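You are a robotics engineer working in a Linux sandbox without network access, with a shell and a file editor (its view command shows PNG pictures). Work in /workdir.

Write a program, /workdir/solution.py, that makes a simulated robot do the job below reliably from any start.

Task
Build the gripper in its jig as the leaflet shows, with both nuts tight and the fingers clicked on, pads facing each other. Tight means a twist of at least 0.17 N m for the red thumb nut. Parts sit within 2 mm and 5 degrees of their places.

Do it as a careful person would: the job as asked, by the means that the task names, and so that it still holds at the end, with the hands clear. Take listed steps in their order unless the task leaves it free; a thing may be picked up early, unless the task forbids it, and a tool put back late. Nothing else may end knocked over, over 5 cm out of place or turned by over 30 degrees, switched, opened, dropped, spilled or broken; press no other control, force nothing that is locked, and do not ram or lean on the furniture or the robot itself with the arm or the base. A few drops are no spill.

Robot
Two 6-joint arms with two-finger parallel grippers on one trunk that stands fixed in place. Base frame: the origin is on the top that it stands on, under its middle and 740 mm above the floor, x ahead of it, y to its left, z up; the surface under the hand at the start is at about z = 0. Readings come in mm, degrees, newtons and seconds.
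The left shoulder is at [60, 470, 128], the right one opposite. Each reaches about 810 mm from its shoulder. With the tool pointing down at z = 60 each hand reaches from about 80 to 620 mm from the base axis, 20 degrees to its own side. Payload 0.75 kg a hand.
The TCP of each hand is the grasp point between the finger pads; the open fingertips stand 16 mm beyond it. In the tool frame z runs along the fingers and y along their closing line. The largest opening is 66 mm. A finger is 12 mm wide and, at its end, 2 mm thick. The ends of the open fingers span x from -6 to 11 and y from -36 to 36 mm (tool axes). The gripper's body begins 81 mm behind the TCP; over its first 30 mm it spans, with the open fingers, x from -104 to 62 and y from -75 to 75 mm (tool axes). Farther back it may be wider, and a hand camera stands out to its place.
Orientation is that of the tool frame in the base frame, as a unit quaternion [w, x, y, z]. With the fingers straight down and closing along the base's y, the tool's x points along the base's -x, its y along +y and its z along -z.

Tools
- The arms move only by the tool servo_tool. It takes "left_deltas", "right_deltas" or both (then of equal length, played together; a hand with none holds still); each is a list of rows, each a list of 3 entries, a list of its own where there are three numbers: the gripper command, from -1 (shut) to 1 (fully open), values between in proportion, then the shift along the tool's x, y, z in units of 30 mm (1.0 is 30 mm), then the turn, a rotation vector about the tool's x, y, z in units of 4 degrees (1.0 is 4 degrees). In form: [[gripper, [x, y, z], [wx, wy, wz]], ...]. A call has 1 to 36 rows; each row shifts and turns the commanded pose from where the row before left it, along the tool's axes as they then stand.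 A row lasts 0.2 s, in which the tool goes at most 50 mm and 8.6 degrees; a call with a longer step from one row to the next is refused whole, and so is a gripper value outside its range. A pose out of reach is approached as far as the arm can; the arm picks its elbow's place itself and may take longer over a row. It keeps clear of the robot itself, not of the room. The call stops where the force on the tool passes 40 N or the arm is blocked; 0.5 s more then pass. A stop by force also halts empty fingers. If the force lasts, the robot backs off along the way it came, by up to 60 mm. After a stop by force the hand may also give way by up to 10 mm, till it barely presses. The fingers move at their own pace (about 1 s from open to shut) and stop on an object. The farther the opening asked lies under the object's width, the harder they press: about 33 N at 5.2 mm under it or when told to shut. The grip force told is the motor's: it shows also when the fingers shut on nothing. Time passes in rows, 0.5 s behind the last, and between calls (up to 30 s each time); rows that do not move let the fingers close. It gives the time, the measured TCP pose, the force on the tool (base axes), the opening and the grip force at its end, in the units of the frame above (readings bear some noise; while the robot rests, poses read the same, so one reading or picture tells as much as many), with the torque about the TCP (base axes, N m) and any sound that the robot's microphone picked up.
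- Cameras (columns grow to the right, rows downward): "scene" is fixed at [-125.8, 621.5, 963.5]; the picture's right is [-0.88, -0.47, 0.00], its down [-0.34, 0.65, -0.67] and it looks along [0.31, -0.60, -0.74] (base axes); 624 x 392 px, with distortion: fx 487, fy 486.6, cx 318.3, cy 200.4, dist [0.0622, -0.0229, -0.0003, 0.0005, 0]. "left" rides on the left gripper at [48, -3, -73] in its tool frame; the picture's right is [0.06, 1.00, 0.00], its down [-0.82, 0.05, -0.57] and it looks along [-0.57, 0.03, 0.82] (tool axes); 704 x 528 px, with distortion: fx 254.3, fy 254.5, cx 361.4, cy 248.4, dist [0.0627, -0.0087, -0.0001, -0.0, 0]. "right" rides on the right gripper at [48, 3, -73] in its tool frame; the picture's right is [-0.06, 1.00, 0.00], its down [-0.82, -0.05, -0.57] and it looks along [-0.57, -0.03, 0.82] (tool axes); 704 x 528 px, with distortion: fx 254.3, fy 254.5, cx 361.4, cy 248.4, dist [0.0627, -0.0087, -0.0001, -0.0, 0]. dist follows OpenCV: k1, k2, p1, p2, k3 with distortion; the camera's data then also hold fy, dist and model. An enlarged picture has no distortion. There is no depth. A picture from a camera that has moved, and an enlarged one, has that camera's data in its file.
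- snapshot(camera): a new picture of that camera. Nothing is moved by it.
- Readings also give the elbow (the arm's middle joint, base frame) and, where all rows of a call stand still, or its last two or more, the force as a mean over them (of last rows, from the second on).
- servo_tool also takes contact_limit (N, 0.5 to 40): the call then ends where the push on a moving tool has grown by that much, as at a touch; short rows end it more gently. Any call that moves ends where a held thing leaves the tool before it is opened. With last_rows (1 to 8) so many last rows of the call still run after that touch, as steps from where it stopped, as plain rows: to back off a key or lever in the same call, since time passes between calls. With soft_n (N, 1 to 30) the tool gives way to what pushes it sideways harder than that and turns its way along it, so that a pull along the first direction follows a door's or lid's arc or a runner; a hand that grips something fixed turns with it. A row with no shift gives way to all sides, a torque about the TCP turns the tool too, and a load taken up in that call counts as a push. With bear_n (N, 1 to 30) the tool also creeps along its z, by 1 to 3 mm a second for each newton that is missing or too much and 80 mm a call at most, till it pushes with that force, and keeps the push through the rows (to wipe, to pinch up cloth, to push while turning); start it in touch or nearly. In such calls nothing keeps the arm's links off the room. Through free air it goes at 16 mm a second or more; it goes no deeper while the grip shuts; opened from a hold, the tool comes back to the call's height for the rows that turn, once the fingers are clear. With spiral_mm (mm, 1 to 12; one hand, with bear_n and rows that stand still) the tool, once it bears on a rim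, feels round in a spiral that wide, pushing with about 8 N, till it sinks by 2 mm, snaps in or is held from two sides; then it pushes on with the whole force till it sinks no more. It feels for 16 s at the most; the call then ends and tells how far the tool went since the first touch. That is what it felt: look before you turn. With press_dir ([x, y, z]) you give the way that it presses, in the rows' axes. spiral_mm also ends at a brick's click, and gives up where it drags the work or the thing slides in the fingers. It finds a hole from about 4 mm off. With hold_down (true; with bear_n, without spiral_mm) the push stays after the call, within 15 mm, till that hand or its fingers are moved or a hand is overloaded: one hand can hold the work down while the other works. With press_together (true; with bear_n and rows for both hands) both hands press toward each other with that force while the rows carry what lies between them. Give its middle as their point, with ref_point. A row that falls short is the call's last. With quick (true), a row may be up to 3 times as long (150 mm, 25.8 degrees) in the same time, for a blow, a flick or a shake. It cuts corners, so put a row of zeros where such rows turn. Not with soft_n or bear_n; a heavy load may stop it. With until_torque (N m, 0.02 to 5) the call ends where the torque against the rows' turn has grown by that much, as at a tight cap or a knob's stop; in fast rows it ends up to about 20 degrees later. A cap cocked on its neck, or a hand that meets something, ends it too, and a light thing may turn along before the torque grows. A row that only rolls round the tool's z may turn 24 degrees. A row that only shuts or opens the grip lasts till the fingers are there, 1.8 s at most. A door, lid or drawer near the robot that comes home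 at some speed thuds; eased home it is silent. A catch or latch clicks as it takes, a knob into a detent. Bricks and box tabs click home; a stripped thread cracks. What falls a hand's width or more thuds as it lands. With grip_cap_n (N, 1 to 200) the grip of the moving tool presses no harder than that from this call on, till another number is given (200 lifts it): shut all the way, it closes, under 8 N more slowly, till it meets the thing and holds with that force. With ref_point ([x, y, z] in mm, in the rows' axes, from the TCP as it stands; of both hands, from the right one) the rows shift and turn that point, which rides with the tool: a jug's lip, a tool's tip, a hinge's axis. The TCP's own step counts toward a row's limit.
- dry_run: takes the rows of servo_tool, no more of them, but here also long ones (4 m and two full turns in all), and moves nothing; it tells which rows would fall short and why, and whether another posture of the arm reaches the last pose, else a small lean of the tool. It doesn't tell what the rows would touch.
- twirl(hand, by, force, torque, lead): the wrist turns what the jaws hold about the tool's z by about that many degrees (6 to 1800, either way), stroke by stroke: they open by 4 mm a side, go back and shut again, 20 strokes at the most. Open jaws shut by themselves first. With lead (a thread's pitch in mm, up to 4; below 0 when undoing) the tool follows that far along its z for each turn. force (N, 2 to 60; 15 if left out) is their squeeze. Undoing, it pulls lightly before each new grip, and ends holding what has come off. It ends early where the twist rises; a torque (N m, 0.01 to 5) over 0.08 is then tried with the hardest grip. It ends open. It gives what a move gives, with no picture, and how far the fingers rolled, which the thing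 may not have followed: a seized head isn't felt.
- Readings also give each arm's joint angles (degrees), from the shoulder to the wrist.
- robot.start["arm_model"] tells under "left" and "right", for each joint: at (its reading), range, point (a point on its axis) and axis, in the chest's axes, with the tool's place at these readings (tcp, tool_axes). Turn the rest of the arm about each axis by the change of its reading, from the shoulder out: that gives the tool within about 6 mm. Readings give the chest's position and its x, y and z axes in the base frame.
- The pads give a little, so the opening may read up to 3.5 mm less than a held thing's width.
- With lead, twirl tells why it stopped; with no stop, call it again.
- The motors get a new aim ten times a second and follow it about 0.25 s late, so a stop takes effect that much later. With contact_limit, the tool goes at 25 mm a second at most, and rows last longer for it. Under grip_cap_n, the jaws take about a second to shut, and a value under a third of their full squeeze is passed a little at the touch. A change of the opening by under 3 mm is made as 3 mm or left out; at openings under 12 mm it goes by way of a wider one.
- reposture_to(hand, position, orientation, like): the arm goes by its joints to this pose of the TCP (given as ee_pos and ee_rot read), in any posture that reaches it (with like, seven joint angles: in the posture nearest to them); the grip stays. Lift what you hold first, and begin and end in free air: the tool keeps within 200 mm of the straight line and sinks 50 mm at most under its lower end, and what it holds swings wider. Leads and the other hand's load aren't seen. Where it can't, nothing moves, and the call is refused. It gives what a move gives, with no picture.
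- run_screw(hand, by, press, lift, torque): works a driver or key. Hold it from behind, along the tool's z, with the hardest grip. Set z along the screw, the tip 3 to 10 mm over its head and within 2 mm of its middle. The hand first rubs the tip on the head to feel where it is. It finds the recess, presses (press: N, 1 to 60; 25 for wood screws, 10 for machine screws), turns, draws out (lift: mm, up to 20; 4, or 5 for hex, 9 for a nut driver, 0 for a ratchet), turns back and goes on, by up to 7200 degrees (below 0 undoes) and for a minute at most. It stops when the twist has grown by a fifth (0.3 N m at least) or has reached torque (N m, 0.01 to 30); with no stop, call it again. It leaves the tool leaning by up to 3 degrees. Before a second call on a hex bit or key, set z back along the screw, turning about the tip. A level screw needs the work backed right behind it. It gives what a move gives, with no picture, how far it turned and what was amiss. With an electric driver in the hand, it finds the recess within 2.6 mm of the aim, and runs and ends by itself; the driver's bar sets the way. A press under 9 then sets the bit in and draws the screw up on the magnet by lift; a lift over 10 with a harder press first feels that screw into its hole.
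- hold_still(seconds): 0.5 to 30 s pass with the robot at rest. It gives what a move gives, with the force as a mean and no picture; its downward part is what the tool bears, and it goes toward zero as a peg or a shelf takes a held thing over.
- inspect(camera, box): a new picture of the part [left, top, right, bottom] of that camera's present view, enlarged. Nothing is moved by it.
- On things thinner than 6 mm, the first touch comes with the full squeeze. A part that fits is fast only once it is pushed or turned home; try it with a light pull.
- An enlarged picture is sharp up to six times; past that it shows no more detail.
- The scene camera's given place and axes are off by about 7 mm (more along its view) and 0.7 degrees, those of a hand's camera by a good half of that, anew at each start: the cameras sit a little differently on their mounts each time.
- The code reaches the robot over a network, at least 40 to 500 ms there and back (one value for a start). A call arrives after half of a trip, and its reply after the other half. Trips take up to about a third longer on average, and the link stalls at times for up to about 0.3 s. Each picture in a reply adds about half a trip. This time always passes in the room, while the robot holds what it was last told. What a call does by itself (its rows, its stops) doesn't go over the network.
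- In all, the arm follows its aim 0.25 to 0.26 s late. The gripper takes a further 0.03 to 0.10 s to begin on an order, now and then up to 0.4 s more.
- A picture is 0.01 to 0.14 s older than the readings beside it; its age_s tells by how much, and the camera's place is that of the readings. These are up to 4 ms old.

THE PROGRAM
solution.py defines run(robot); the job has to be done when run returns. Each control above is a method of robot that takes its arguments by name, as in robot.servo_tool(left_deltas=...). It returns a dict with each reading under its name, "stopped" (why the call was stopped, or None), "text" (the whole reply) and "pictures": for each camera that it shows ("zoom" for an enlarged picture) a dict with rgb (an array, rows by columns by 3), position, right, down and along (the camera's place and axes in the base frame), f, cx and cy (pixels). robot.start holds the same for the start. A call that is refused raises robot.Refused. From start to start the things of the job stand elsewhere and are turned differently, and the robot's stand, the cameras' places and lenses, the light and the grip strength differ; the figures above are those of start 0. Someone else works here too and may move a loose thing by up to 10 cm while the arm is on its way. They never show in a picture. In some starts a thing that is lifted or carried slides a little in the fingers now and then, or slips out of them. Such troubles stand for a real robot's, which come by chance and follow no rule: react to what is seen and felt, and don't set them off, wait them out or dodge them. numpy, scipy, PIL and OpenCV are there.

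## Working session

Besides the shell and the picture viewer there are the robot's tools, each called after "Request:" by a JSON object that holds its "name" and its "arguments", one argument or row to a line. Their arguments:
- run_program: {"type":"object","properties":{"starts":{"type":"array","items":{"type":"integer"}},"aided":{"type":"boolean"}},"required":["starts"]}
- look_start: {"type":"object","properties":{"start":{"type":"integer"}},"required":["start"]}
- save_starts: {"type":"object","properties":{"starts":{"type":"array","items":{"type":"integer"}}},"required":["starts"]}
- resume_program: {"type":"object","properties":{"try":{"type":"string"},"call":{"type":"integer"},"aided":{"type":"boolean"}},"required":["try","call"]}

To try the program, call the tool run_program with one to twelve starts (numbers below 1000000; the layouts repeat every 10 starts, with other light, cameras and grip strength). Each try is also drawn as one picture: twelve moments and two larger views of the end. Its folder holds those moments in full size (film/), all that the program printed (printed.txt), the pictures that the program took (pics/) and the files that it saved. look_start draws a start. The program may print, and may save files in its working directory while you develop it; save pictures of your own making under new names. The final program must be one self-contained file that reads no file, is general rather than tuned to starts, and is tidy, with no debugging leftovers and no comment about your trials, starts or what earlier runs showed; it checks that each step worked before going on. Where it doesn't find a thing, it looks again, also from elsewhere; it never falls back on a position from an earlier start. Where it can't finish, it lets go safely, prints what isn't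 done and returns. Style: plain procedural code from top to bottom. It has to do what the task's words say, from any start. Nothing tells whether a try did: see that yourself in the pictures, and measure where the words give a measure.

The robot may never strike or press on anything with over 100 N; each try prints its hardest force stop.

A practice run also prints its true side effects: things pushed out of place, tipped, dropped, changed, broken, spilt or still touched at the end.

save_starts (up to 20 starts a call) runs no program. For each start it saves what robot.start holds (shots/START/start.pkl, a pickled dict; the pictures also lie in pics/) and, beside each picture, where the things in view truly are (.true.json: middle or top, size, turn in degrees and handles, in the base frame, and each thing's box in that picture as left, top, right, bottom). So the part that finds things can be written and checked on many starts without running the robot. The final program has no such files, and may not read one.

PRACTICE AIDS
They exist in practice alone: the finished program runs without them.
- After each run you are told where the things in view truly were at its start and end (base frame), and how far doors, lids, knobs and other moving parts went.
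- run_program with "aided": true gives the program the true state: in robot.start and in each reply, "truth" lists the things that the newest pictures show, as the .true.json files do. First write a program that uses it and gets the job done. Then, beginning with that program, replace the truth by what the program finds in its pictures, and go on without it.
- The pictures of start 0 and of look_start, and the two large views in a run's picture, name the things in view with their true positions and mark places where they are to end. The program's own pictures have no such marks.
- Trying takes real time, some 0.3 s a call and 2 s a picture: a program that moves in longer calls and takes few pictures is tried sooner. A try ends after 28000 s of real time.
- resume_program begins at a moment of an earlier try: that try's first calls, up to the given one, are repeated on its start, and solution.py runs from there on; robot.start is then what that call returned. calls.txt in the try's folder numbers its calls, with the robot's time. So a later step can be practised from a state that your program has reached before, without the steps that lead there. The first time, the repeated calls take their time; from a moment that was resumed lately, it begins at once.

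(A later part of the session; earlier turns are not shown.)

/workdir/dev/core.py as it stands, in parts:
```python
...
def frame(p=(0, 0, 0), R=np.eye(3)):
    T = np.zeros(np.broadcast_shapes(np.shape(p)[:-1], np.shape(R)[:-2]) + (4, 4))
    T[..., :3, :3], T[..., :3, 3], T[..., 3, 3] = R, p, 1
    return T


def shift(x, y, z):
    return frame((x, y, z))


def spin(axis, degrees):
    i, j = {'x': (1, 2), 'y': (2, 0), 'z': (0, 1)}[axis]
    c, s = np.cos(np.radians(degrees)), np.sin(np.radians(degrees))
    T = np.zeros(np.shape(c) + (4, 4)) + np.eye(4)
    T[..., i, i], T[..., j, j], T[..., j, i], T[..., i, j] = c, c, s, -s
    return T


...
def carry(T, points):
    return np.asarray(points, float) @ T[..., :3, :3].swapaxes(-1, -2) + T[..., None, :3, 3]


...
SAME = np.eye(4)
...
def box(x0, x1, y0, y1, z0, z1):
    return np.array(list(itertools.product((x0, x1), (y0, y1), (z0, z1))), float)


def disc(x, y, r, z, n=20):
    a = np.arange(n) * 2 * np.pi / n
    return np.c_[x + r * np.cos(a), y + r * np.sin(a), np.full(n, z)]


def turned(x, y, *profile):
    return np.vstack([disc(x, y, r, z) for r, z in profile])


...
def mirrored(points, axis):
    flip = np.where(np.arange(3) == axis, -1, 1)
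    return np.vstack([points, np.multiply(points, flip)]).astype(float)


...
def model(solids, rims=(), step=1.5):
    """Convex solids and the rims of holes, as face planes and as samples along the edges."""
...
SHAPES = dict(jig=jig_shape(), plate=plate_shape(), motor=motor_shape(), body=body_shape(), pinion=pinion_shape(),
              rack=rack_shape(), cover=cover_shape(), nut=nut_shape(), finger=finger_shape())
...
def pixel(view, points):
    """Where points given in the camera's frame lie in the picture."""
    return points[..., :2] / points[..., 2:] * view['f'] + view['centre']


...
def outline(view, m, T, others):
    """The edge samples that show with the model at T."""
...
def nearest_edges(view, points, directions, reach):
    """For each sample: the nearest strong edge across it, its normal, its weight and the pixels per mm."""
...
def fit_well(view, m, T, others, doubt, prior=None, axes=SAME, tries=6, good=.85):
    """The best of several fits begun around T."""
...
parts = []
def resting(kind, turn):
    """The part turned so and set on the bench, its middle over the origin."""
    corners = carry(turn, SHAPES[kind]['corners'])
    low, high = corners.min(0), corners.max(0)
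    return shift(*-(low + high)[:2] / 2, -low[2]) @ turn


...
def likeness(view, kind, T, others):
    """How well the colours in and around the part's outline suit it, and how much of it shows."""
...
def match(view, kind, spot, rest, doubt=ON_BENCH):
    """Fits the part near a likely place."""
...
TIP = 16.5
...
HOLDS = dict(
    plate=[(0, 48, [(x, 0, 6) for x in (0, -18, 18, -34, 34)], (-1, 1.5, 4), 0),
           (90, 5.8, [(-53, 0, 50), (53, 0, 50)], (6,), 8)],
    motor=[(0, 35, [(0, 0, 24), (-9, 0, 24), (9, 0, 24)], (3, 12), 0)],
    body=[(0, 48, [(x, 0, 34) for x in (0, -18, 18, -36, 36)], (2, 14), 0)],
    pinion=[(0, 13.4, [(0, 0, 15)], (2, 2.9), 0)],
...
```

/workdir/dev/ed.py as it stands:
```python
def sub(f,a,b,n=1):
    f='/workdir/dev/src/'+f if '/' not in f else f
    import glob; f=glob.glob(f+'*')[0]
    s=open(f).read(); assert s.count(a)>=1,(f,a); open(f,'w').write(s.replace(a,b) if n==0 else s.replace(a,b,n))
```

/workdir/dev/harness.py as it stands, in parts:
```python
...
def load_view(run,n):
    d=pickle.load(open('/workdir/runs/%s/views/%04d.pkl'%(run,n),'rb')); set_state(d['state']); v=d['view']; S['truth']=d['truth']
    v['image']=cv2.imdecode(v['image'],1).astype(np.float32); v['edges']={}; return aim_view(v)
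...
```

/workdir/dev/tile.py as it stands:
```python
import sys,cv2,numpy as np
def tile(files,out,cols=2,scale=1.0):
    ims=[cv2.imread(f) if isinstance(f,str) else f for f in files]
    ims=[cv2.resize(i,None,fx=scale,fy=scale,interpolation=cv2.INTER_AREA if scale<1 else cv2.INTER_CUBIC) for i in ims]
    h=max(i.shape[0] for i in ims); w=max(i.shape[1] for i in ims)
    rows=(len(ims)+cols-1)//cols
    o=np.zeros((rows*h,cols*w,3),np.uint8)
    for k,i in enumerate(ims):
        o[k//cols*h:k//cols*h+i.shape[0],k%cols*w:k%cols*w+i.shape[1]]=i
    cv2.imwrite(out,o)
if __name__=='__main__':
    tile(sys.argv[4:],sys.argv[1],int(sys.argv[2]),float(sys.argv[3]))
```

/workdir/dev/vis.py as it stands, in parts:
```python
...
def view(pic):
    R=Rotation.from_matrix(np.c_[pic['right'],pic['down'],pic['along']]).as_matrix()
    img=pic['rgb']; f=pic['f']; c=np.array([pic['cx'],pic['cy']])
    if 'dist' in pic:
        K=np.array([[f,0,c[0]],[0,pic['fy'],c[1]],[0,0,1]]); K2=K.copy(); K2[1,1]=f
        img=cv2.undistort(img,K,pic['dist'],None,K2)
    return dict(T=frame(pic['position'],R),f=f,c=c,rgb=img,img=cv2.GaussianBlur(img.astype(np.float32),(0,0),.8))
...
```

```bash
cd /workdir; cat dev/src/j_nuts.py dev/src/j_ofingers.py dev/src/k_run.py; cat dev/harness.py
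```

```text
# ---------------------------------------------------------------- the nuts

ROLL = np.eye(6)[5]
TIGHT = .23  # N m as read, which includes the wrist's own friction
NUT_GRIP = shift(0, 0, 5) @ DOWN @ shift(0, 0, -TIP)


def roll(arm, angle, step=22, **options):
    """Rolls the wrist alone to this angle."""
    turn = np.clip(angle, *JOINT_RANGE[5]) - arm['aim'][5]
    n = int(abs(turn) / step) + 1
    reply = servo(arm, [[arm['grip'], [0, 0, 0], [0, 0, turn / n / 4]]] * n, **options)
    arm['aim'] = arm['q'] if reply['stopped'] else arm['aim'] + turn * ROLL
    return reply


def free_roll(arm, nut, tool):
    """The nut's pose at the start of the longest stroke that the wrist can make there, and the stroke's length."""
    q = joints_for(arm, nut['place'] @ tool)
    path = q + np.outer(np.arange(-160, 161, 5) - q[5], ROLL)
    for margin in (10, 16, 22, 28):
        clear = (room_for(arm, path, 32, FIXED)[0] > margin) & (np.minimum(*room_for(arm, path, 32, obstacles(nut))) > 1)
        stroke = max((run[clear[run]] for run in np.split(np.arange(len(path)), np.flatnonzero(~clear))), key=len)
        if len(stroke) > 12 and robot_allows(arm, path[stroke][::-1 if arm['aim'][5] > 0 else 1]):
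            return yawed(nut['place'], q[5] - path[stroke[0], 5]), 5 * (len(stroke) - 1)
    raise Trouble('no room to turn the nut')


def start_nut(arm):
    """Sets the held nut on its stud and gives it a first turn."""
    start, stroke = free_roll(arm, arm['held'], inv(arm['hold']))
    bring_over(arm, start)
    hold_at_entry(arm, start)
    lower(arm, start, -2.5)
    stir(arm, start, 1.5)
    see_hold(arm)
    if norm(off_from(arm, start)[:2]) > 2.5:
        raise Trouble('the nut is not on its stud')
    arm['held']['started'] = arm['hand']
    roll(arm, arm['aim'][5] + stroke, 12, until_torque=.1)
    relax(arm)
    let_go(arm)


def run_nut_down(arm, nut):
    """Turns a nut that is on its stud, stroke by stroke, till the wrist feels that it is tight."""
    start, stroke = free_roll(arm, nut, NUT_GRIP)
    tool = start @ NUT_GRIP
    travel(arm, raised(tool, HOVER - 15))
    look_at_place(arm, nut)
    if (misfit(nut) > (3, 3, 13, 9)).any():
        nut['started'] = None
        raise Trouble('the nut is not on its stud')
    set_jaws(arm, 31)
    drive(arm, line(arm, raised(tool, 8), 12))
    low, snug, tight, arm['width'] = joints_for(arm, tool)[5], False, 0, 22
    for _ in range(3000 // stroke + 6):
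        settle(arm, tool, (0, 0, TIP), within=.8)
        set_jaws(arm, 0)
        if not still_gripping(arm):
            break
        tight = tight + 1 if snug and tighten(arm, low) > TIGHT else 0
        if tight == 2:
            nut['T'] = nut['place']
            return let_go(arm)
        if not tight:
            snug = bool(roll(arm, low + stroke, 16, until_torque=.1)['stopped'])
        set_jaws(arm, 31)
        roll(arm, low)
    let_go(arm)
    raise Trouble('the nut does not come tight')


def tighten(arm, low):
    """Turns on in small steps; gives the greatest torque felt."""
    peak = 0
    for angle in low + np.arange(6, 40, 3):
        peak = max(peak, roll(arm, angle)[arm['hand'] + '_torque'][2])
        if peak > TIGHT + .07:
            break
    relax(arm)
    return peak


# ---------------------------------------------------------------- the fingers

SOCKET = (0, 16.5, 0)


def click_on(arm):
    """Presses the held finger straight down on its rack, harder and harder till it is heard to click."""
    finger = arm['held']
    finger['started'] = arm['hand']
    for force in (12, 16, 20, 24, 28):
        if not finger.get('clicked'):
            levers = np.degrees(jacobian(arm, arm['q'], carry(arm['hold'], [SOCKET])[0])[2]) / 1000
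            drive(arm, [arm['q'] - levers * force / STIFFNESS], True)
    relax(arm)
    let_go(arm)
    if not finger.get('clicked'):
        raise Trouble('the finger does not click')


def grip_in_place(finger):
    """Takes hold of a finger that is on its rack; gives the arm."""
    arm, grip, *_ = plan(finger, finger['T'])
    grip[arm['hand']] = grip.get(arm['hand'], 0) + 1
    take_hold(arm, finger, grip)
    grip[arm['hand']] -= 1
    return arm


def centre_fingers():
    """Slides the racks back to their places, where fitting the fingers has moved them."""
    for _ in range(6):
        end = max((0, 1), key=lambda end: abs(slide_of(end)))
        slide, finger = slide_of(end), sliders(end)[1]
        if abs(slide) < 1:
            return
        arm = grip_in_place(finger)
        settle(arm, frame(-slide * finger['T'][:3, 0]) @ tool_at(arm), (0, 0, TIP))
        let_go(arm)
        finger['T'] = seat_of(finger)
        note_slide(end, -slide)
        check_seat(arm, finger)
    raise Trouble('the fingers could not be centred')


# ---------------------------------------------------------------- the job

PLACES = dict(plate=(0, 0, 10), motor=(0, 0, 19), body=(0, 0, 22.5), pinion=(0, 0, 56.7), rack=(0, 15, 56.7),
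              cover=(0, 0, 67), nut=(53, 0, 74.5), finger=(20, 0, 77.2))
STEPS = [('plate', 0), ('motor', 0), ('body', 0), ('pinion', 0), ('rack', 0), ('rack', 1), ('cover', 0), ('nut', 0), ('nut', 1),
         ('finger', 0), ('finger', 1)]


def loose_part(kind, place):
    """The loose part of this kind that lies nearest to the place; one that is missing is looked for first."""
    if sum(part['kind'] == kind for part in parts) < KINDS[kind][0]:
        arm = go_over(world['last seen'], 170)
        set_jaws(arm, 66)
        return seek(kind, [look(arm)], rests_of(kind))
    loose = [part for part in parts if part['kind'] == kind and not part['fitted']]
    return min(loose, key=lambda part: norm(middle(part) - place_of(place)))


def recover(arm):
    """Frees the hand after a step that went wrong."""
    if not arm['busy']:
        return
    read(robot.hold_still(seconds=1))
    part = arm['held']
    if part and not still_gripping(arm):
        forget(part)
    relax(arm)
    if part and part.get('started'):
        return let_go(arm)
    if arm['held'] or room_for(arm, arm['q'], arm['gap'], obstacles())[0] < 20:
        lift(arm, HOVER, 12)
    if arm['held']:
        set_down(arm, spot_for(arm))


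def spot_for(arm):
    """The easiest pose on the bench for the part as it is held."""
    part = arm['held']
    grip = dict(tool=inv(arm['hold']), width=arm['width'])
    stops = stops_for(part, rests_of(part['kind']))
    cost = strain(arm, stops @ grip['tool'], HOVER) + norm(place_of(stops) - middle(part), axis=1) / 100
    cost += 3 * (stops[:, 2, 2] < .99)
    for i in np.argsort(cost)[:np.isfinite(cost).sum()]:
        if crowding(arm, part, stops[i], grip, HOVER) + self_crowding(arm, part, stops[i], grip, HOVER) < np.inf:
            return stops[i]
    raise Trouble(f'no room to set the {part["kind"]} down')


def advance(part):
    """Takes a part one stage on toward being fitted."""
    if part.get('started'):
        arm = arms[part['started']]
        if part['kind'] == 'nut':
            run_nut_down(arm, part)
        elif not part.get('clicked'):
            click_on(arm := grip_in_place(part))
        return check_seat(arm, part)
    arm, grip, part['T'], target, last = plan(part, part['place'])
    grip[arm['hand']] = grip.get(arm['hand'], 0) + 1
    pick(arm, part, grip)
    if not last:
        set_down(arm, target)
    else:
        part['place'] = target
        if part['kind'] == 'nut':
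            start_nut(arm)
        elif part['kind'] == 'finger':
            insert(arm)
            click_on(arm)
        else:
            insert(arm)
            let_go(arm)
            check_seat(arm, part)
    grip[arm['hand']] -= 1


def fit_part(kind, end):
    place, part = world['jig'] @ spin('z', 180 * end) @ shift(*PLACES[kind]), None
    for _ in range(16):
        if not any(part is other for other in parts):
            part = loose_part(kind, place)
            part.update(place=place, end=end)
        try:
            advance(part)
        except Trouble as trouble:
            print('Trying again:', trouble)
            for arm in arms.values():
                recover(arm)
        if part['fitted']:
            return
    raise Trouble(f'the {kind} could not be fitted')


def withdraw():
    """Sets down whatever is still held and takes both hands clear."""
    for arm in sorted(arms.values(), key=lambda arm: not arm['busy']):
        for step in (recover, park):
            try:
                step(arm)
            except Trouble as trouble:
                print('While withdrawing:', trouble)


def run(given_robot):
    global robot
    robot = given_robot
    for hand in SIDES:
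        arms[hand] = new_arm(hand)
    to_do = [('find the parts', survey)]
    to_do += [(f'fit the {"second " * end}{kind}', functools.partial(fit_part, kind, end)) for kind, end in STEPS]
    to_do += [('centre the fingers', centre_fingers)]
    try:
        while to_do:
            to_do[0][1]()
            to_do.pop(0)
        print('The gripper is built.')
    except Trouble as trouble:
        print(f'Stopped, because {trouble}. Not done:', ', '.join(name for name, _ in to_do))
    withdraw()
"""dev only: logs what core does"""
import sys,os,time,pickle,traceback,functools
os.environ['OPENBLAS_NUM_THREADS']='1'
sys.path.insert(0,'/workdir/dev')
import numpy as np, cv2
cv2.setNumThreads(1)
import core
from core import *
from dv import draw, KIND
np.set_printoptions(precision=2,suppress=True,linewidth=200)
S=dict(n=0,t=0,depth=0,truth=None,pic=0,reply=None,verbose=1)
OUT=[None]
def log(*a):
    print('%d %.0fs'%(S['n'],S['t']),' '*S['depth']+' '.join(str(x) for x in a),file=OUT[0],flush=True)
class Proxy:
    def __init__(s,r): s.r=r; s.start=r.start; s.Refused=r.Refused
    def __getattr__(s,name):
        f=getattr(s.r,name)
        def g(*a,**k):
            S['n']+=1
            r=f(*a,**k); S['t']=r.get('time_s',S['t'])
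            if r.get('truth') and 'pictures' in r and r['pictures']: S['truth']=r['truth']
            if name not in('dry_run','inspect','snapshot'):
                S['reply']=r
                extra=[l for l in r['text'].split('\n') if l.strip() and not l.startswith(('left_','right_','chest','time_s','left joints allow','right joints allow'))]
                if extra or r['stopped']: log('   !',name,r['stopped'] and r['stopped'][:110],[e[:150] for e in extra if e!=r['stopped']])
            elif name=='dry_run' and 'every row is in reach' not in r['text']: log('   dry:',r['text'][:200].replace('\n',' '))
            return r
        return g
def P(T): return np.round(untwist(T),1).tolist()
def rel(T): return np.round(untwist(inv(world['jig'])@T),2).tolist()
def truth_of(part):
    c=middle(part); L=[t for t in S['truth'] or [] if KIND.get(t['name'])==part['kind']]
    if not L: return ''
    t=min(L,key=lambda t:norm(c-t['centre'])); return 'est-truth %s yaw %s tilt %s'%((c-t['centre']).round(1),t['yaw'],t['tilt'])
def wrap(name,before=None,after=None):
    f=getattr(core,name)
    @functools.wraps(f)
    def g(*a,**k):
        if before: log(name,before(*a,**k))
        S['depth']+=1; t=time.process_time()
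        try: r=f(*a,**k)
        except Trouble as e:
            if before or after: log(name,'TROUBLE',e)
            raise
        finally: S['depth']-=1
        if after:
            x=after(r,*a,**k)
            if x is not None: log(name,'->',x,('cpu %.0f'%(time.process_time()-t) if time.process_time()-t>3 else ''))
        return r
    setattr(core,name,g)
def overlay(view,m,T,others,q,tag=''):
    os.makedirs('fits',exist_ok=True); kind=([n for n,x in SHAPES.items() if x is m]+['x'])[0]
    im=draw(view,[(m,T)],others); cv2.putText(im,'%d %s %.2f'%(view['n'],kind,q),(5,20),0,.7,(0,0,255),2)
    cv2.imwrite('fits/%04d_%s%s.jpg'%(view['n'],kind,tag),im)
def save_fit(r,view,m,T,others,doubt,**k):
    if m is not SHAPES['jig']: overlay(view,m,r[0],others,r[1])
    S['lastfit']=(r[1],gap_between(k.get('prior',T) if k.get('prior') is not None else T,r[0]))
def save_view(view,arm,*a):
    os.makedirs('views',exist_ok=True); view['n']=S['n']
    v={a:b for a,b in view.items() if a not in('edges','colours','above','fixed')}; v['image']=cv2.imencode('.png',view['image'].round().astype(np.uint8))[1]
    pickle.dump(dict(view=v,truth=S['truth'],state=state(False)),open('views/%04d.pkl'%S['n'],'wb'))
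def load_view(run,n):
    d=pickle.load(open('/workdir/runs/%s/views/%04d.pkl'%(run,n),'rb')); set_state(d['state']); v=d['view']; S['truth']=d['truth']
    v['image']=cv2.imdecode(v['image'],1).astype(np.float32); v['edges']={}; return aim_view(v)
def state(full=True):
    slim=lambda p:{k:v for k,v in p.items() if k!='view'}
    A={h:dict(a,held=None if not a['held'] else [i for i,p in enumerate(parts) if p is a['held']][0]) for h,a in arms.items()}
    return dict(arms=A,world={k:v for k,v in world.items() if full or np.size(v)<100},parts=[slim(p) for p in parts],n=S['n'])
def set_state(d):
    parts[:]=d['parts']; world.update(d['world']); arms.update(d['arms']); S['n']=d['n']
    for a in arms.values(): a.setdefault('fix',SAME); a['held']=None if a['held'] is None else parts[a['held']]
def lf(): return 'q %.2f d %s'%(S['lastfit'][0],S['lastfit'][1].round(1).tolist())
def force(arm): return np.round(S['reply'][arm['hand']+'_wrist_force']).tolist()
def checkpoint(tag):
    pickle.dump(state(),open('ck_%s.pkl'%tag,'wb')); log('CHECKPOINT',tag,S['n'])
def restore(path): set_state(pickle.load(open(path,'rb')))
def install(robot):
    OUT[0]=open('out.txt','w'); core.robot=Proxy(robot); core.print=lambda *a:log('PRINT',*a)
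    wrap('fit_well',None,save_fit); wrap('look',None,save_view)
    if S['verbose']>1: wrap('calibrate',None,lambda r,V:'jig %s n %s rms %s'%(P(world['jig']),[sum('jig' in v and v['hand']==h for v in V) for h in arms],np.array([gap_between(world['jig'],v['T']@v['jig']) for v in V if 'jig' in v]).std(0)))
    wrap('calibrate_on_jig',None,lambda r,V:[a['flaws'][[0,1,2,3,4,5,12,13,14]].round(1).tolist() for a in arms.values()])
    wrap('confirm',lambda p:(p['kind'],middle(p).round().tolist(),round(p['score'],2)),lambda r,p:r and round(r['score'],2))
    wrap('seek',None,lambda r,*a:'%s %s %.2f %s'%(r['kind'],middle(r).round().tolist(),r['score'],truth_of(r)))
    wrap('plan',None,lambda r,p,pl:'%s %s grip %s w %.1f c %.1f lean %.0f/%.0f last %s to %s'%(p['kind'],r[0]['hand'],P(r[1]['tool']@shift(0,0,16.5)),r[1]['width'],r[1]['cost'],*[np.degrees(np.arccos(-(T@r[1]['tool'])[2,2].clip(-1,1))) for T in r[2:4]],r[4],P(r[3])))
    wrap('measure',None,lambda r,a,p,*x,**k:lf()+' '+truth_of(dict(p,T=r[0]))+(' rel %s'%rel(r[0]) if p['fitted'] else ''))
    wrap('see_hold',None,lambda r,a:'%.2f '%r+lf()+' gap %.1f '%a['gap']+truth_of(a['held']))
    def s0(a,T,pt,above=0,within=.4): S['n0']=S['n']; return None
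    f=core.settle
    def settle2(a,T,pt,above=0,within=.4):
        n=S['n']; f(a,T,pt,above,within); log('settle',S['n']-n,gap_between(T@frame(pt),tool_at(a)@frame(pt)).round(2).tolist())
    core.settle=settle2
    f2=core.drive
    def drive2(a,goals,pressing=False,*x,**k):
        r=f2(a,goals,pressing,*x,**k)
        if pressing: log('press: short by',gap_between(tool_at(a,goals[-1]),tool_at(a))[:3].round(1).tolist(),'F',force(a),'rel',rel(a['held']['T']) if a['held'] else '')
        return r
    core.drive=drive2
    wrap('stir',None,lambda r,a,p,rad:'%s F %s rel %s'%(rad,force(a),rel(a['held']['T'])))
    for n in ('pick','insert','set_down','recover','click_on','grip_in_place'): wrap(n,lambda *a:'')
    wrap('free_roll',None,lambda r,*a:r[1]); wrap('tighten',None,lambda r,a,l:'%.2f q6 %.0f'%(r,a['q'][5]-l))
    wrap('roll',None,lambda r,a,ang,step=22,**k:None if not k and abs(step-22)<1 and a['grip']>-1 else 'q6 %.0f T %.2f gap %.1f tip %s'%(a['q'][5],r[a['hand']+'_torque'][2],a['gap'],rel(tool_at(a)@shift(0,0,16.5))[:3]))
    wrap('fit_group',None,lambda r,v,m,d:S.update(gq=r[1]) if len(m)>2 or m[0]['kind']=='jig' else None)
    wrap('anchor',None,lambda r,a:'q %.2f fix %s'%(S['gq'],untwist(inv(world['jig']@shift(0,0,60))@a['fix']@world['jig']@shift(0,0,60)).round(1).tolist()))
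    wrap('misfit',None,lambda r,p:'%s off %s %s'%(p['kind'],untwist(inv(seat_of(p))@p['T']).round(1).tolist(),truth_of(p)))
    wrap('note_slide',None,lambda r,e,st:'end %d by %.1f q %.2f now %.1f %s'%(e,st,S['lastfit'][0],slide_of(e),truth_of(sliders(e)[0])))
    wrap('survey',None,lambda r:checkpoint('survey')); wrap('fit_part',None,lambda r,k,e:checkpoint('%s%d'%(k,e)))
def guarded(f):
    try: f()
    except BaseException: log(traceback.format_exc())
    log('END cpu %.0f'%time.process_time())
def rewind(run,n,ck):
    """state at picture n of a run, big arrays from a checkpoint"""
    restore(ck); set_state(pickle.load(open('/workdir/runs/%s/views/%04d.pkl'%(run,n),'rb'))['state'])

def full(robot):
    install(robot); guarded(lambda:core.run(core.robot))
```

```bash
cd /workdir/dev; ls -lt | head -12; grep -n "zc" *.py | head -20; cat ed.py build.py o.sh seg.sh
```

```text
total 169528
-rwxr-xr-x 1 agent agent      227 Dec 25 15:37 seg.sh
-rw-r--r-- 1 agent agent      839 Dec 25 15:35 o2
-rw-r--r-- 1 agent agent      735 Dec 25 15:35 o1
-rw-r--r-- 1 agent agent     2552 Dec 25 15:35 t16.py
-rw-r--r-- 1 agent agent      622 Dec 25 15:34 qstat.py
-rw-r--r-- 1 agent agent     1131 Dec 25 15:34 t15.py
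-rw-r--r-- 1 agent agent     2142 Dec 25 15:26 t14.py
-rw-r--r-- 1 agent agent      620 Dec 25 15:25 t13.py
-rw-r--r-- 1 agent agent      618 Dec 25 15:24 t12.py
-rw-r--r-- 1 agent agent      621 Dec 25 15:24 show.py
-rw-r--r-- 1 agent agent       78 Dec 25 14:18 stub_full.py
t16.py:3:def pinion(root=9.7,w0=1.3,w1=1.3,r1=11.8,w2=.59,r2=13.6,zc=8.7,t0=.8,t2=.4,r3=12.9,hub=6.7,hole=3.3,top=20,zt=10):
t16.py:4:    tooth = mirrored([(9.1, w0, 0),(r1,w1,0), (r2, w2, 0), (9.1, w0, zc),(r1,w1,zc), (r2, w2, zc), (9.1, t0, zt), (r3, t2, zt)], 1)
t16.py:7:def rack(w0=2.6,w1=.7,y1=-4.7,zc=8.1,t0=1.2,t1=.4,y2=-3.7,x0=-25.8,yb=-.7,h=9.6,py=-1.9,ph=20.5,ty0=-1,ty1=4,th=32,dx=0,x1=27,px=13):
t16.py:8:    tooth = mirrored([(w0, yb+.3, 0), (w1, y1, 0), (w0, yb+.3, zc), (w1, y1, zc), (t0, yb+.3, h), (t1, y2, h)], 0)
def sub(f,a,b,n=1):
    f='/workdir/dev/src/'+f if '/' not in f else f
    import glob; f=glob.glob(f+'*')[0]
    s=open(f).read(); assert s.count(a)>=1,(f,a); open(f,'w').write(s.replace(a,b) if n==0 else s.replace(a,b,n))
import glob
open('/workdir/dev/core.py','w').write(''.join(open(f).read() for f in sorted(glob.glob('/workdir/dev/src/*.py'))).rstrip()+'\n')
#!/bin/bash
# o.sh RUN [from-line] [width] [max lines] : shows a run's log, without repeats
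tail -n +${2:-1} /workdir/runs/$1/out.txt | grep -v "settle\|see_hold -> 0" | cut -c1-${3:-170} | awk '{k=$0; sub(/^[0-9]+ [0-9]+s +/,"",k); k=substr(k,1,44); if (c[k]++<3) print}' | head -${4:-70}
#!/bin/bash
# seg.sh RUN from to [width]
awk -v a=$2 -v b=$3 '$1+0>=a && $1+0<=b' /workdir/runs/$1/out.txt | grep -v "see_hold -> 0\|roll ->" | sed 's/the commanded pose is now the measured one//; s/, /,/g' | cut -c1-${4:-160}
```

```bash
cd /workdir/dev; cat t16.py; cat o1 o2; cat show.py qstat.py
```

```text
from harness import *
import glob
def pinion(root=9.7,w0=1.3,w1=1.3,r1=11.8,w2=.59,r2=13.6,zc=8.7,t0=.8,t2=.4,r3=12.9,hub=6.7,hole=3.3,top=20,zt=10):
    tooth = mirrored([(9.1, w0, 0),(r1,w1,0), (r2, w2, 0), (9.1, w0, zc),(r1,w1,zc), (r2, w2, zc), (9.1, t0, zt), (r3, t2, zt)], 1)
    teeth = [carry(spin('z', 30 * k), tooth) for k in range(12)]
    return model([turned(0, 0, (root, 0), (root, zt)), turned(0, 0, (hub, 9), (hub, top))] + teeth, [(disc(0, 0, hole, top), 1)], step=1)
def rack(w0=2.6,w1=.7,y1=-4.7,zc=8.1,t0=1.2,t1=.4,y2=-3.7,x0=-25.8,yb=-.7,h=9.6,py=-1.9,ph=20.5,ty0=-1,ty1=4,th=32,dx=0,x1=27,px=13):
    tooth = mirrored([(w0, yb+.3, 0), (w1, y1, 0), (w0, yb+.3, zc), (w1, y1, zc), (t0, yb+.3, h), (t1, y2, h)], 0)
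    teeth = [tooth + [(k - 3.5) * 6.283+dx, 0, 0] for k in range(8)]
    return model([box(x0, x1, yb, 5, 0, h), box(px, x1, py, 5, h-.01, ph), box(15, 25, ty0, ty1, 19, th)] + teeth, step=1)
kind=sys.argv[1]; fn=globals()[kind]
V=[]
rng=np.random.default_rng(0)
fs=[f for f in sorted(glob.glob('/workdir/runs/033_*/fits/*_%s.jpg'%kind))]
for f in rng.permutation(fs)[:40]:
    run=f.split('/')[3]; n=int(f.split('/')[-1][:4]); v=load_view(run,n)
    c=[p for p in parts if p['kind']==kind]; p=min(c,key=lambda p:norm(pixel(v,carry(inv(v['T']),[middle(p)]))[0]-v['size']/2))
    oth=[(m,T.copy(),g) for m,T,g in around(v,p)][:2]
    if p['T'][2,3]>30 and not arms[v['hand']]['held']: continue
    T,q,_=fit_well(v,SHAPES[kind],p['T'],oth,(3,3,2,1,1,3))
    if q>.7: V.append([v,T,oth])
    if len(V)==9: break
for run,n,k,xy in (('033_start16',78,'rack',(276,-84)),('033_start16',75,'rack',(167,-346)),('033_start18',73,'pinion',(148,-44)),('033_start16',72,'pinion',(210,-19))):
    if k!=kind: continue
    v=load_view(run,n); parts[:]=[]
    c=[p for yaw in range(0,180,30) for p in match(v,kind,frame((*xy,0))@spin('z',yaw),resting(kind,SAME))]
    V.append([v,max(c,key=lambda p:p['score'])['T'],v['fixed'][:2]])
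import inspect
p={k:v.default for k,v in inspect.signature(fn).parameters.items()}
def score(p,keep=False):
    m=fn(**p); qs=[]
    for w in V:
        T,q,_=fit(w[0],m,w[1],w[2],(2,2,1,.5,.5,2),(3,2)); qs.append(q)
        if keep: w[1]=T
    return np.array(qs)
best=score(p,True); print(best,flush=True); t0=time.time()
for step in (.3,.3,.15):
    for k in p:
        for s in (step,-step):
            q=score(dict(p,**{k:p[k]+s}))
            if q.mean()>best.mean()+.001: p[k]+=s; best=score(p,True); break
    print({k:round(v,2) for k,v in p.items()},best,round(time.time()-t0),flush=True)
[0.89 0.85 0.87 0.87 0.87 0.86 0.88 0.87 0.85 0.76 0.66]
{'root': 10.0, 'w0': 1.6, 'w1': 1.3, 'r1': 12.1, 'w2': 0.59, 'r2': 13.6, 'zc': 8.7, 't0': 1.1, 't2': 0.7, 'r3': 12.9, 'hub': 6.7, 'hole': 3.3, 'top': 19.7, 'zt': 10} [0.93 0.9  0.92 0.92 0.92 0.92 0.93 0.92 0.89 0.84 0.81] 9
{'root': 10.0, 'w0': 1.6, 'w1': 1.3, 'r1': 12.1, 'w2': 0.59, 'r2': 13.6, 'zc': 8.4, 't0': 1.1, 't2': 0.7, 'r3': 12.9, 'hub': 6.7, 'hole': 3.3, 'top': 19.7, 'zt': 10} [0.94 0.91 0.92 0.92 0.92 0.92 0.94 0.93 0.89 0.83 0.8 ] 20
{'root': 10.0, 'w0': 1.6, 'w1': 1.3, 'r1': 12.1, 'w2': 0.59, 'r2': 13.6, 'zc': 8.4, 't0': 1.1, 't2': 0.7, 'r3': 13.05, 'hub': 6.7, 'hole': 3.3, 'top': 19.7, 'zt': 10} [0.94 0.91 0.92 0.92 0.92 0.92 0.94 0.93 0.89 0.84 0.81] 30
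[0.89 0.91 0.85 0.9  0.88 0.87 0.92 0.88 0.92 0.6  0.72]
{'w0': 2.6, 'w1': 0.7, 'y1': -4.7, 'zc': 8.4, 't0': 1.5, 't1': 0.4, 'y2': -4.0, 'x0': -25.8, 'yb': -0.7, 'h': 9.9, 'py': -1.9, 'ph': 20.5, 'ty0': -1, 'ty1': 4, 'th': 32, 'dx': 0, 'x1': 27, 'px': 13} [0.91 0.93 0.88 0.91 0.88 0.9  0.93 0.91 0.95 0.58 0.73] 11
{'w0': 2.6, 'w1': 0.7, 'y1': -4.7, 'zc': 8.4, 't0': 1.5, 't1': 0.4, 'y2': -4.0, 'x0': -25.8, 'yb': -0.7, 'h': 9.9, 'py': -1.9, 'ph': 20.5, 'ty0': -1, 'ty1': 4, 'th': 32, 'dx': 0, 'x1': 27, 'px': 13} [0.91 0.93 0.88 0.91 0.88 0.9  0.93 0.91 0.95 0.58 0.73] 23
{'w0': 2.6, 'w1': 0.55, 'y1': -4.7, 'zc': 8.4, 't0': 1.5, 't1': 0.4, 'y2': -4.0, 'x0': -25.8, 'yb': -0.7, 'h': 9.9, 'py': -2.05, 'ph': 20.5, 'ty0': -1, 'ty1': 4, 'th': 31.85, 'dx': 0, 'x1': 27, 'px': 13} [0.91 0.93 0.88 0.91 0.89 0.9  0.93 0.92 0.94 0.61 0.74] 35
from harness import *
def raw(run,n):
    d=pickle.load(open('/workdir/runs/%s/views/%04d.pkl'%(run,n),'rb')); im=cv2.imdecode(d['view']['image'],1)[:,:,::-1].copy()
    cv2.putText(im,'%s %d %s'%(run[-2:],n,d['view']['hand']),(5,20),0,.7,(0,0,255),2); return im
if __name__=='__main__':
    from tile import tile
    ims=[]
    for a in sys.argv[3:]:
        if '_' in a: run=a
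        elif a[0]=='f':
            import glob; ims.append(sorted(glob.glob('/workdir/runs/%s/fits/%04d_*'%(run,int(a[1:]))))[0])
        else: ims.append(raw(run,int(a)))
    tile(ims,'/workdir/v/a.png',int(sys.argv[1]),float(sys.argv[2]))
import sys,glob,re,collections,numpy as np
Q=collections.defaultdict(list)
for d in sorted(glob.glob('/workdir/runs/%s*'%sys.argv[1])):
    kind={int(f.split('/')[-1][:4]):f.split('_')[-1][:-4] for f in sorted(glob.glob(d+'/fits/*'),reverse=True)}
    for l in open(d+'/out.txt'):
        m=re.match(r'(\d+) \d+s +(measure|see_hold|anchor) -> (?:[\d.]+ )?q ([\d.]+)',l)
        if m: Q[(m[2],kind.get(int(m[1])) if m[2]!='anchor' else '')].append((float(m[3]),d[-2:]+':'+m[1]))
for k in sorted(Q,key=str):
    v=sorted(Q[k]); print(k,len(v),'median %.2f'%np.median([a for a,_ in v]),' '.join('%.2f(%s)'%x for x in v[:5]))
```

```bash
cd /workdir/dev; export OPENBLAS_NUM_THREADS=1; python show.py 2 0.9 033_start16 78 75 033_start18 73 033_start16 72; grep -n "confirm\|seek\|PRINT" ../runs/033_start16/out.txt | cut -c1-150 | head -50
```

```text
2:64 115s  seek -> body [78.0, 229.0, 22.0] 0.92 est-truth [3.2 3.9 0.2] yaw 128.0 tilt 0 cpu 5
3:64 115s  seek -> plate [121.0, -216.0, 36.0] 0.83 est-truth [3.1 3.1 0.1] yaw 87.0 tilt 0 cpu 3
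4:64 115s  seek -> cover [216.0, 351.0, 3.0] 0.85 est-truth [ 3.2  3.7 -0.6] yaw -51.0 tilt 0 cpu 3
5:64 115s  seek -> finger [190.0, 56.0, 6.0] 0.82 est-truth [2.6 3.2 0.1] yaw 133.0 tilt 103 
6:64 115s  seek -> finger [235.0, 133.0, 6.0] 0.80 est-truth [2.5 3.5 0.1] yaw -97.0 tilt 103 
7:64 115s   confirm ('motor', [240.0, -278.0, 27.0], np.float64(0.72))
8:69 156s   confirm -> 0.94 
9:69 156s  seek -> motor [240.0, -279.0, 29.0] 0.94 est-truth [3.9 3.2 0.6] yaw -22.0 tilt 0 
10:69 156s   confirm ('pinion', [210.0, -19.0, 10.0], np.float64(0.72))
11:72 162s   confirm -> 0.64 
12:72 162s  seek -> pinion [211.0, -19.0, 10.0] 0.64 est-truth [2.7 3.5 0.4] yaw -134.0 tilt 0 
13:72 162s  seek -> nut [208.0, -130.0, 7.0] 0.91 est-truth [ 3.   5.4 -0. ] yaw -141.0 tilt 0 
14:72 162s  seek -> nut [221.0, 247.0, 7.0] 0.92 est-truth [ 1.5  4.5 -0. ] yaw 66.0 tilt 0 
15:72 162s   confirm ('rack', [167.0, -346.0, 16.0], np.float64(0.7))
16:75 172s   confirm -> 0.69 
17:75 172s  seek -> rack [167.0, -345.0, 16.0] 0.69 est-truth [3.7 3.1 0.3] yaw -86.0 tilt 0 cpu 6
18:75 172s   confirm ('rack', [276.0, -84.0, 16.0], np.float64(0.68))
19:86 195s   confirm ('rack', [282.0, -109.0, 16.0], np.float64(0.5))
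20:99 221s   confirm ('rack', [-163.0, 154.0, 16.0], np.float64(0.3))
21:111 247s   confirm ('rack', [-127.0, 54.0, 16.0], np.float64(0.38))
22:111 247s    confirm TROUBLE no place to look from
23:111 247s   seek TROUBLE no place to look from
25:111 247s PRINT Stopped, because no place to look from. Not done: find the parts, fit the plate, fit the motor, fit the body, fit the pinion, fit th
```

View /workdir/v/a.png

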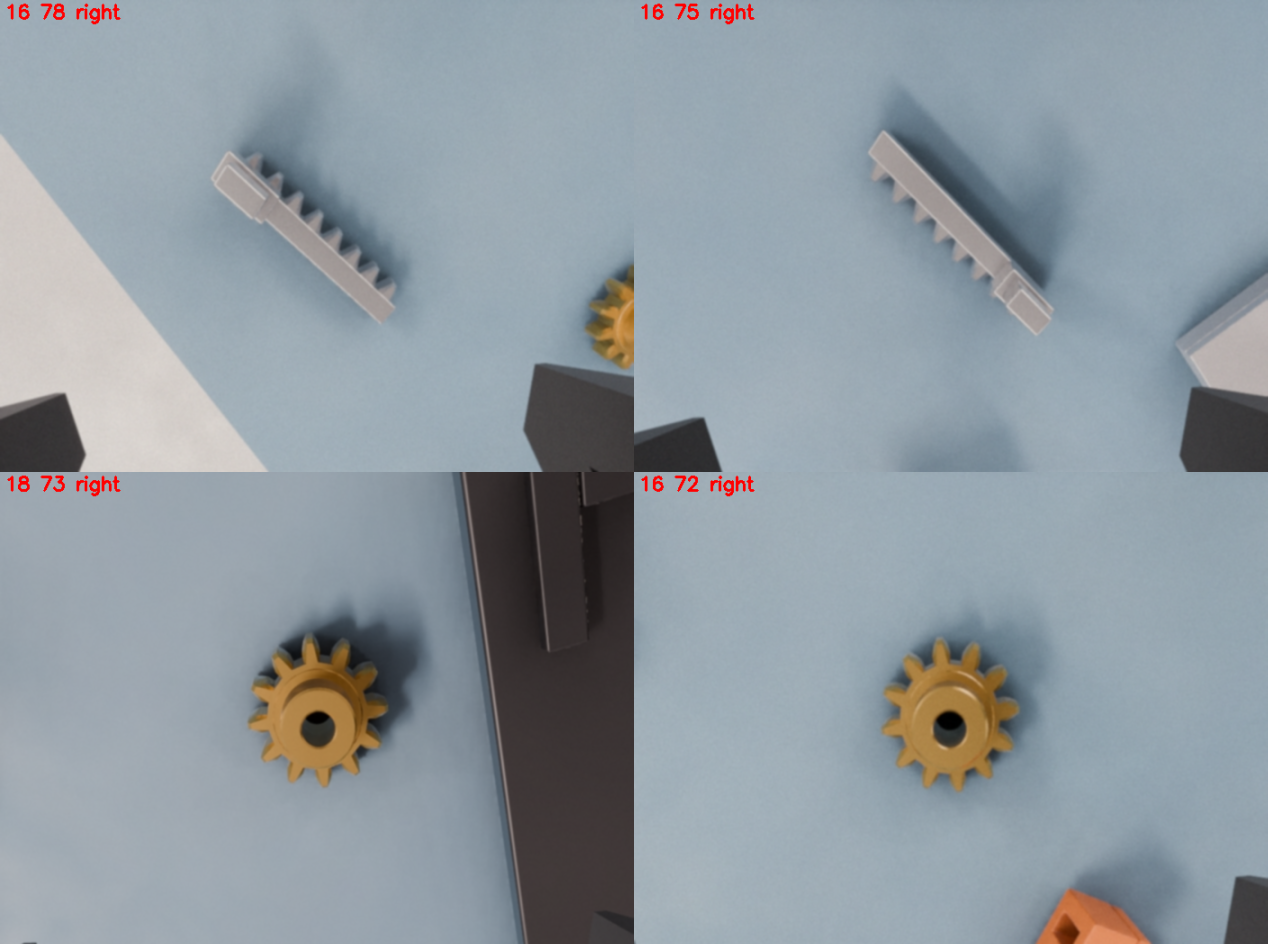

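```bash
cd /workdir/dev; export OPENBLAS_NUM_THREADS=1; cat > e12.py <<'EOF'
from ed import sub
sub('b_','''    tooth = mirrored([(9.1, 1.14, 0), (13.6, .59, 0), (9.1, 1.14, 8.7), (13.6, .59, 8.7), (9.1, .8, 10),
                      (12.9, .4, 10)], 1)
''','''    flank = [(r, half, z) for r, half in ((9.1, 1.6), (12.1, 1.3), (13.6, .6)) for z in (0, 8.4)]
    tooth = mirrored(flank + [(9.1, 1.1, 10), (13.05, .7, 10)], 1)
''')
sub('b_','''    return model([turned(0, 0, (9.7, 0), (9.7, 10)), turned(0, 0, (6.7, 9), (6.7, 20))] + teeth,
                 [(disc(0, 0, 3.3, 20), 1)], step=1)''','''    return model([turned(0, 0, (10, 0), (10, 10)), turned(0, 0, (6.7, 9), (6.7, 19.8))] + teeth,
                 [(disc(0, 0, 3.3, 19.8), 1)], step=1)''')
sub('b_','''    tooth = mirrored([(2.6, -.4, 0), (.7, -4.7, 0), (2.6, -.4, 8.1), (.7, -4.7, 8.1), (1.2, -.4, 9.6),
                      (.4, -3.7, 9.6)], 0)''','''    tooth = mirrored([(2.6, -.4, 0), (.6, -4.7, 0), (2.6, -.4, 8.4), (.6, -4.7, 8.4), (1.5, -.4, 9.9),
                      (.4, -4, 9.9)], 0)''')
sub('b_','box(-25.8, 27, -.7, 5, 0, 9.6), box(13, 27, -1.9, 5, 9.59, 20.5)','box(-25.8, 27, -.7, 5, 0, 9.9), box(13, 27, -2, 5, 9.89, 20.5)')
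sub('b_','''JAW = [np.array([(5, 0, 16.5), (-5, 0, 16.5), (5, 1.8, 16.5), (-5, 1.8, 16.5), (16.5, 6, -36), (17.5, 22, -36),
''','''TIP, PAD = 16, 3.5  # where the fingertips end along the tool's z, and their middle along its x
JAW = [np.array([(8.5, 0, TIP), (-1.5, 0, TIP), (8.5, 1.7, TIP), (-1.5, 1.7, TIP), (18, 6, -36), (18.5, 24, -36),
''')
sub('h_','TIP = 16.5\n','')
sub('h_','LOW_POINTS = [(5, 0, TIP), (-5, 0, TIP),','LOW_POINTS = [(PAD + 5, 0, TIP), (PAD - 5, 0, TIP),')
sub('h_','np.meshgrid([-4, -2, 0, 2, 4], [1], TIP - np.arange(.5, 20))','np.meshgrid(PAD + np.arange(-4, 5, 2), [1], TIP - np.arange(.5, 20))')
sub('h_','''    for turn, width, middles, depths, handicap in HOLDS[kind]:
''','''    aside = 0 if kind == 'nut' else -PAD  # a nut has to lie on the wrist's axis
    for turn, width, middles, depths, handicap in HOLDS[kind]:
''')
sub('h_','@ shift(0, 0, depth - TIP)','@ shift(aside, 0, depth - TIP)')
sub('j_handle','pivot = view[\'tool\'] @ shift(0, 0, 10)','pivot = view[\'tool\'] @ shift(PAD, 0, 10)')
sub('d_','[3, 3, 3, .4, .4, .4]','[3, 3, 5.5, .4, .4, .4]')
EOF
python e12.py; python build.py; cat > t17.py <<'EOF'
from harness import *
from tile import tile
ims=[]
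for run,n,kind,xy in (('033_start16',78,'rack',(276,-84)),('033_start16',75,'rack',(167,-346))):
    v=load_view(run,n); parts[:]=[]
    c=[p for yaw in range(0,180,30) for p in match(v,kind,frame((*xy,0))@spin('z',yaw),resting(kind,SAME))]
    p=max(c,key=lambda p:p['score']); m=SHAPES[kind]; T=p['T']
    T,q,_=fit_well(v,m,T,v['fixed'],(2,2,1,.5,.5,2)); print(p['score'],q,likeness(v,kind,T,v['fixed']),v['f'])
    i=outline(v,m,T,v['fixed']); local=inv(v['T'])@T
    grain = max(1, v['f'] / norm(carry(local, m['P']), axis=1).mean() / 3)
    found,normal,w,scale=nearest_edges(v,carry(local,m['P'][i]),m['D'][i]@local[:3,:3].T,2*grain)
    u=pixel(v,carry(local,m['P'][i])); miss=((found-u)*normal).sum(1)
    print('grain',grain,'w',np.percentile(w,[10,25,50,75]),'miss',np.percentile(abs(miss),[25,50,75,90]))
    c=u.mean(0).astype(int); im=cv2.resize(v['image'][c[1]-130:c[1]+130,c[0]-130:c[0]+130,::-1].astype(np.uint8),None,fx=3,fy=3)
    for a,b,d in zip(u,w,miss): cv2.circle(im,tuple(((a-c+130+.5)*3).astype(int).tolist()),2,(0,0,255) if b<.25 else (255,0,0) if abs(d)>grain else (0,255,0),-1)
    ims.append(im)
tile(ims,'/workdir/v/a.png',2,.9)
EOF
python t17.py
```

```text
0.5450226527764506 0.82543427314529 1 623.0
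grain 1.3284231822060988 w [0.48 0.65 0.78 0.84] miss [0.2  0.56 1.26 1.94]
0.6028579683979928 0.7244123897947927 0.9659032424086464 647.0
grain 1.335839715652899 w [0.53 0.63 0.77 0.86] miss [0.26 0.87 1.84 2.37]
```

View /workdir/v/a.png

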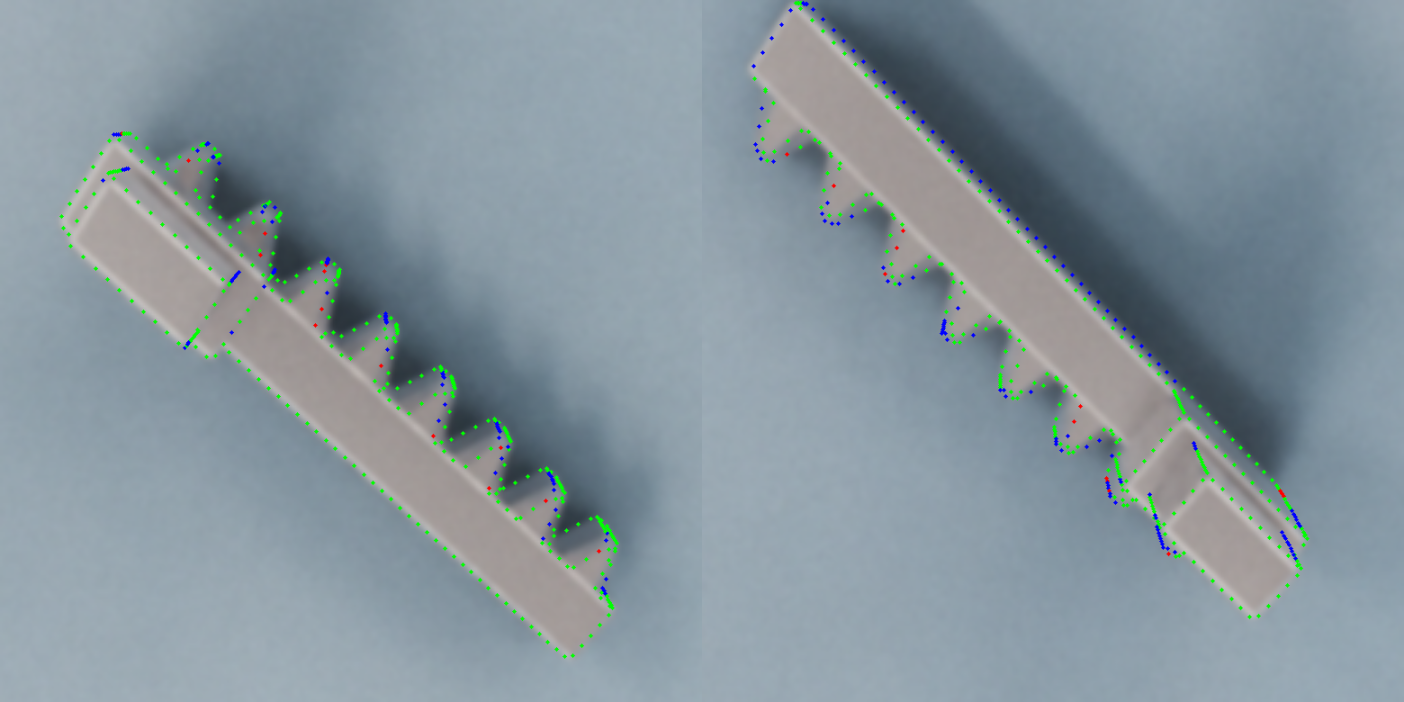

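```bash
cd /workdir/runs; grep -h "   ! " */out.txt | sed 's/^[0-9]* [0-9]*s *//' | sed 's/[0-9.-]\+/N/g' | cut -c1-150 | sort | uniq -c | sort -rn | head -20; echo; grep -n "left the\|slipp\|leaves\|no longer" */out.txt | cut -c1-200 | head -20; echo; grep "see_hold -> \([2-9]\|[1-9][0-9]\)\." 03*/out.txt | cut -c1-170 | head -40
```

```text
     26 ! servo_tool None ["right joints allow a turn about the tool's z of: [N, N]"]
     24 ! servo_tool None ["left joints allow a turn about the tool's z of: [N, N]"]
     16 ! servo_tool None ['heard: snap']
     12 ! servo_tool stopped in row N (right hand): the torque grew by the amount asked; the commanded pose is now the measured one []
      9 ! servo_tool stopped in row N (right hand): the torque grew by the amount asked; the commanded pose is now the measured on []
      5 ! servo_tool stopped in row N (left hand): it sank and bears again, or is held from two sides; the commanded pose is now the measured one ['the left t
      4 ! servo_tool stopped in row N (left hand): the torque grew by the amount asked; the commanded pose is now the measured one []
      3 ! servo_tool stopped in row N (left hand): the held thing left the tool; the commanded pose is now the measured one []
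      3 ! servo_tool None ['right hand out of reach, approached as far as the arm can: row N (row N: joint N at its end (N is at the shoulder); short by N mm 
      2 ! twirl None ['fingers rolled: N', 'strokes: N']
      1 ! twirl the grip shut on nothing ['fingers rolled: N', 'strokes: N', 'stopped: the grip shut on nothing']
      1 ! servo_tool stopped in row N (right hand): the torque grew by the amount asked; the commanded pose is now the measured one ['stopped in row N (right 
      1 ! servo_tool stopped in row N (right hand): the force on the tool passed its limit at N N (the readings are from after the ['stops so far: N, the hard
      1 ! servo_tool None ['the left tool went since the first touch: [N, N, N]']
      1 ! servo_tool None ["right hand out of reach, approached as far as the arm can: row N (row N: the arm would meet the robot's body; short by N mm and N 

027_start0/out.txt:33:510 810s    ! servo_tool stopped in row 4 (left hand): the held thing left the tool; the commanded pose is now the measured one []
027_start0/out.txt:34:510 810s PRINT Trying again: the arm was stopped: stopped in row 4 (left hand): the held thing left the tool; the commanded pose is now the measured one
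033_start11/out.txt:34:158 313s      ! servo_tool stopped in row 5 (left hand): the held thing left the tool; the commanded pose is now the measured one []
033_start11/out.txt:35:158 313s   pick TROUBLE the arm was stopped: stopped in row 5 (left hand): the held thing left the tool; the commanded pose is now the measured one
033_start11/out.txt:36:158 313s  PRINT Trying again: the arm was stopped: stopped in row 5 (left hand): the held thing left the tool; the commanded pose is now the measured one
033_start11/out.txt:45:176 348s      ! servo_tool stopped in row 6 (left hand): the held thing left the tool; the commanded pose is now the measured one []
033_start11/out.txt:46:176 348s   pick TROUBLE the arm was stopped: stopped in row 6 (left hand): the held thing left the tool; the commanded pose is now the measured one
033_start11/out.txt:47:176 348s  PRINT Trying again: the arm was stopped: stopped in row 6 (left hand): the held thing left the tool; the commanded pose is now the measured one

033_start12/out.txt:95 214s   see_hold -> 2.80 q 0.91 d [0.5, -0.2, -1.2, -0.1, -1.2, 0.4] gap 5.0 est-truth [1.2 1.9 0.1] yaw 6.0 tilt 1 
033_start12/out.txt:657 1204s   see_hold -> 3.90 q 0.93 d [0.6, 0.6, -3.4, -0.5, -0.9, 0.3] gap 16.7 est-truth [0.7 2.5 0.1] yaw -90.0 tilt 1 
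033_start14/out.txt:444 802s   see_hold -> 18.91 q 0.89 d [-0.1, 1.6, -6.8, 10.5, -0.3, -0.3] gap 47.2 est-truth [-4.2 -2.  -0.6] yaw -91.0 tilt 11 
033_start14/out.txt:449 815s   see_hold -> 11.53 q 0.88 d [-0.1, -0.9, -4.5, -6.1, -0.1, 0.1] gap 47.2 est-truth [-1.4 -1.5 -0.6] yaw 90.0 tilt 7 
033_start14/out.txt:858 1644s   see_hold -> 2.50 q 0.89 d [2.1, -1.2, -0.6, -0.2, -0.3, -0.0] gap 16.8 est-truth [-2.3 -2.6 -0.7] yaw 150.0 tilt 2 
033_start15/out.txt:94 185s   see_hold -> 2.73 q 0.91 d [-1.0, 0.7, -0.8, -0.2, 1.0, 0.5] gap 4.9 est-truth [ 5.9 -0.9 -0.6] yaw 27.0 tilt 1 
033_start17/out.txt:123 265s   see_hold -> 6.69 q 0.86 d [0.9, -0.4, -0.3, -0.5, -4.4, -0.1] gap 5.1 est-truth [-0.3 -0.8  0.9] yaw -90.0 tilt 1 
033_start19/out.txt:725 1391s   see_hold -> 2.96 q 0.83 d [-0.4, 0.4, -0.1, 2.1, 1.6, -0.2] gap 17.0 est-truth [ 2.3  3.7 -3.4] yaw -58.0 tilt 103 
```

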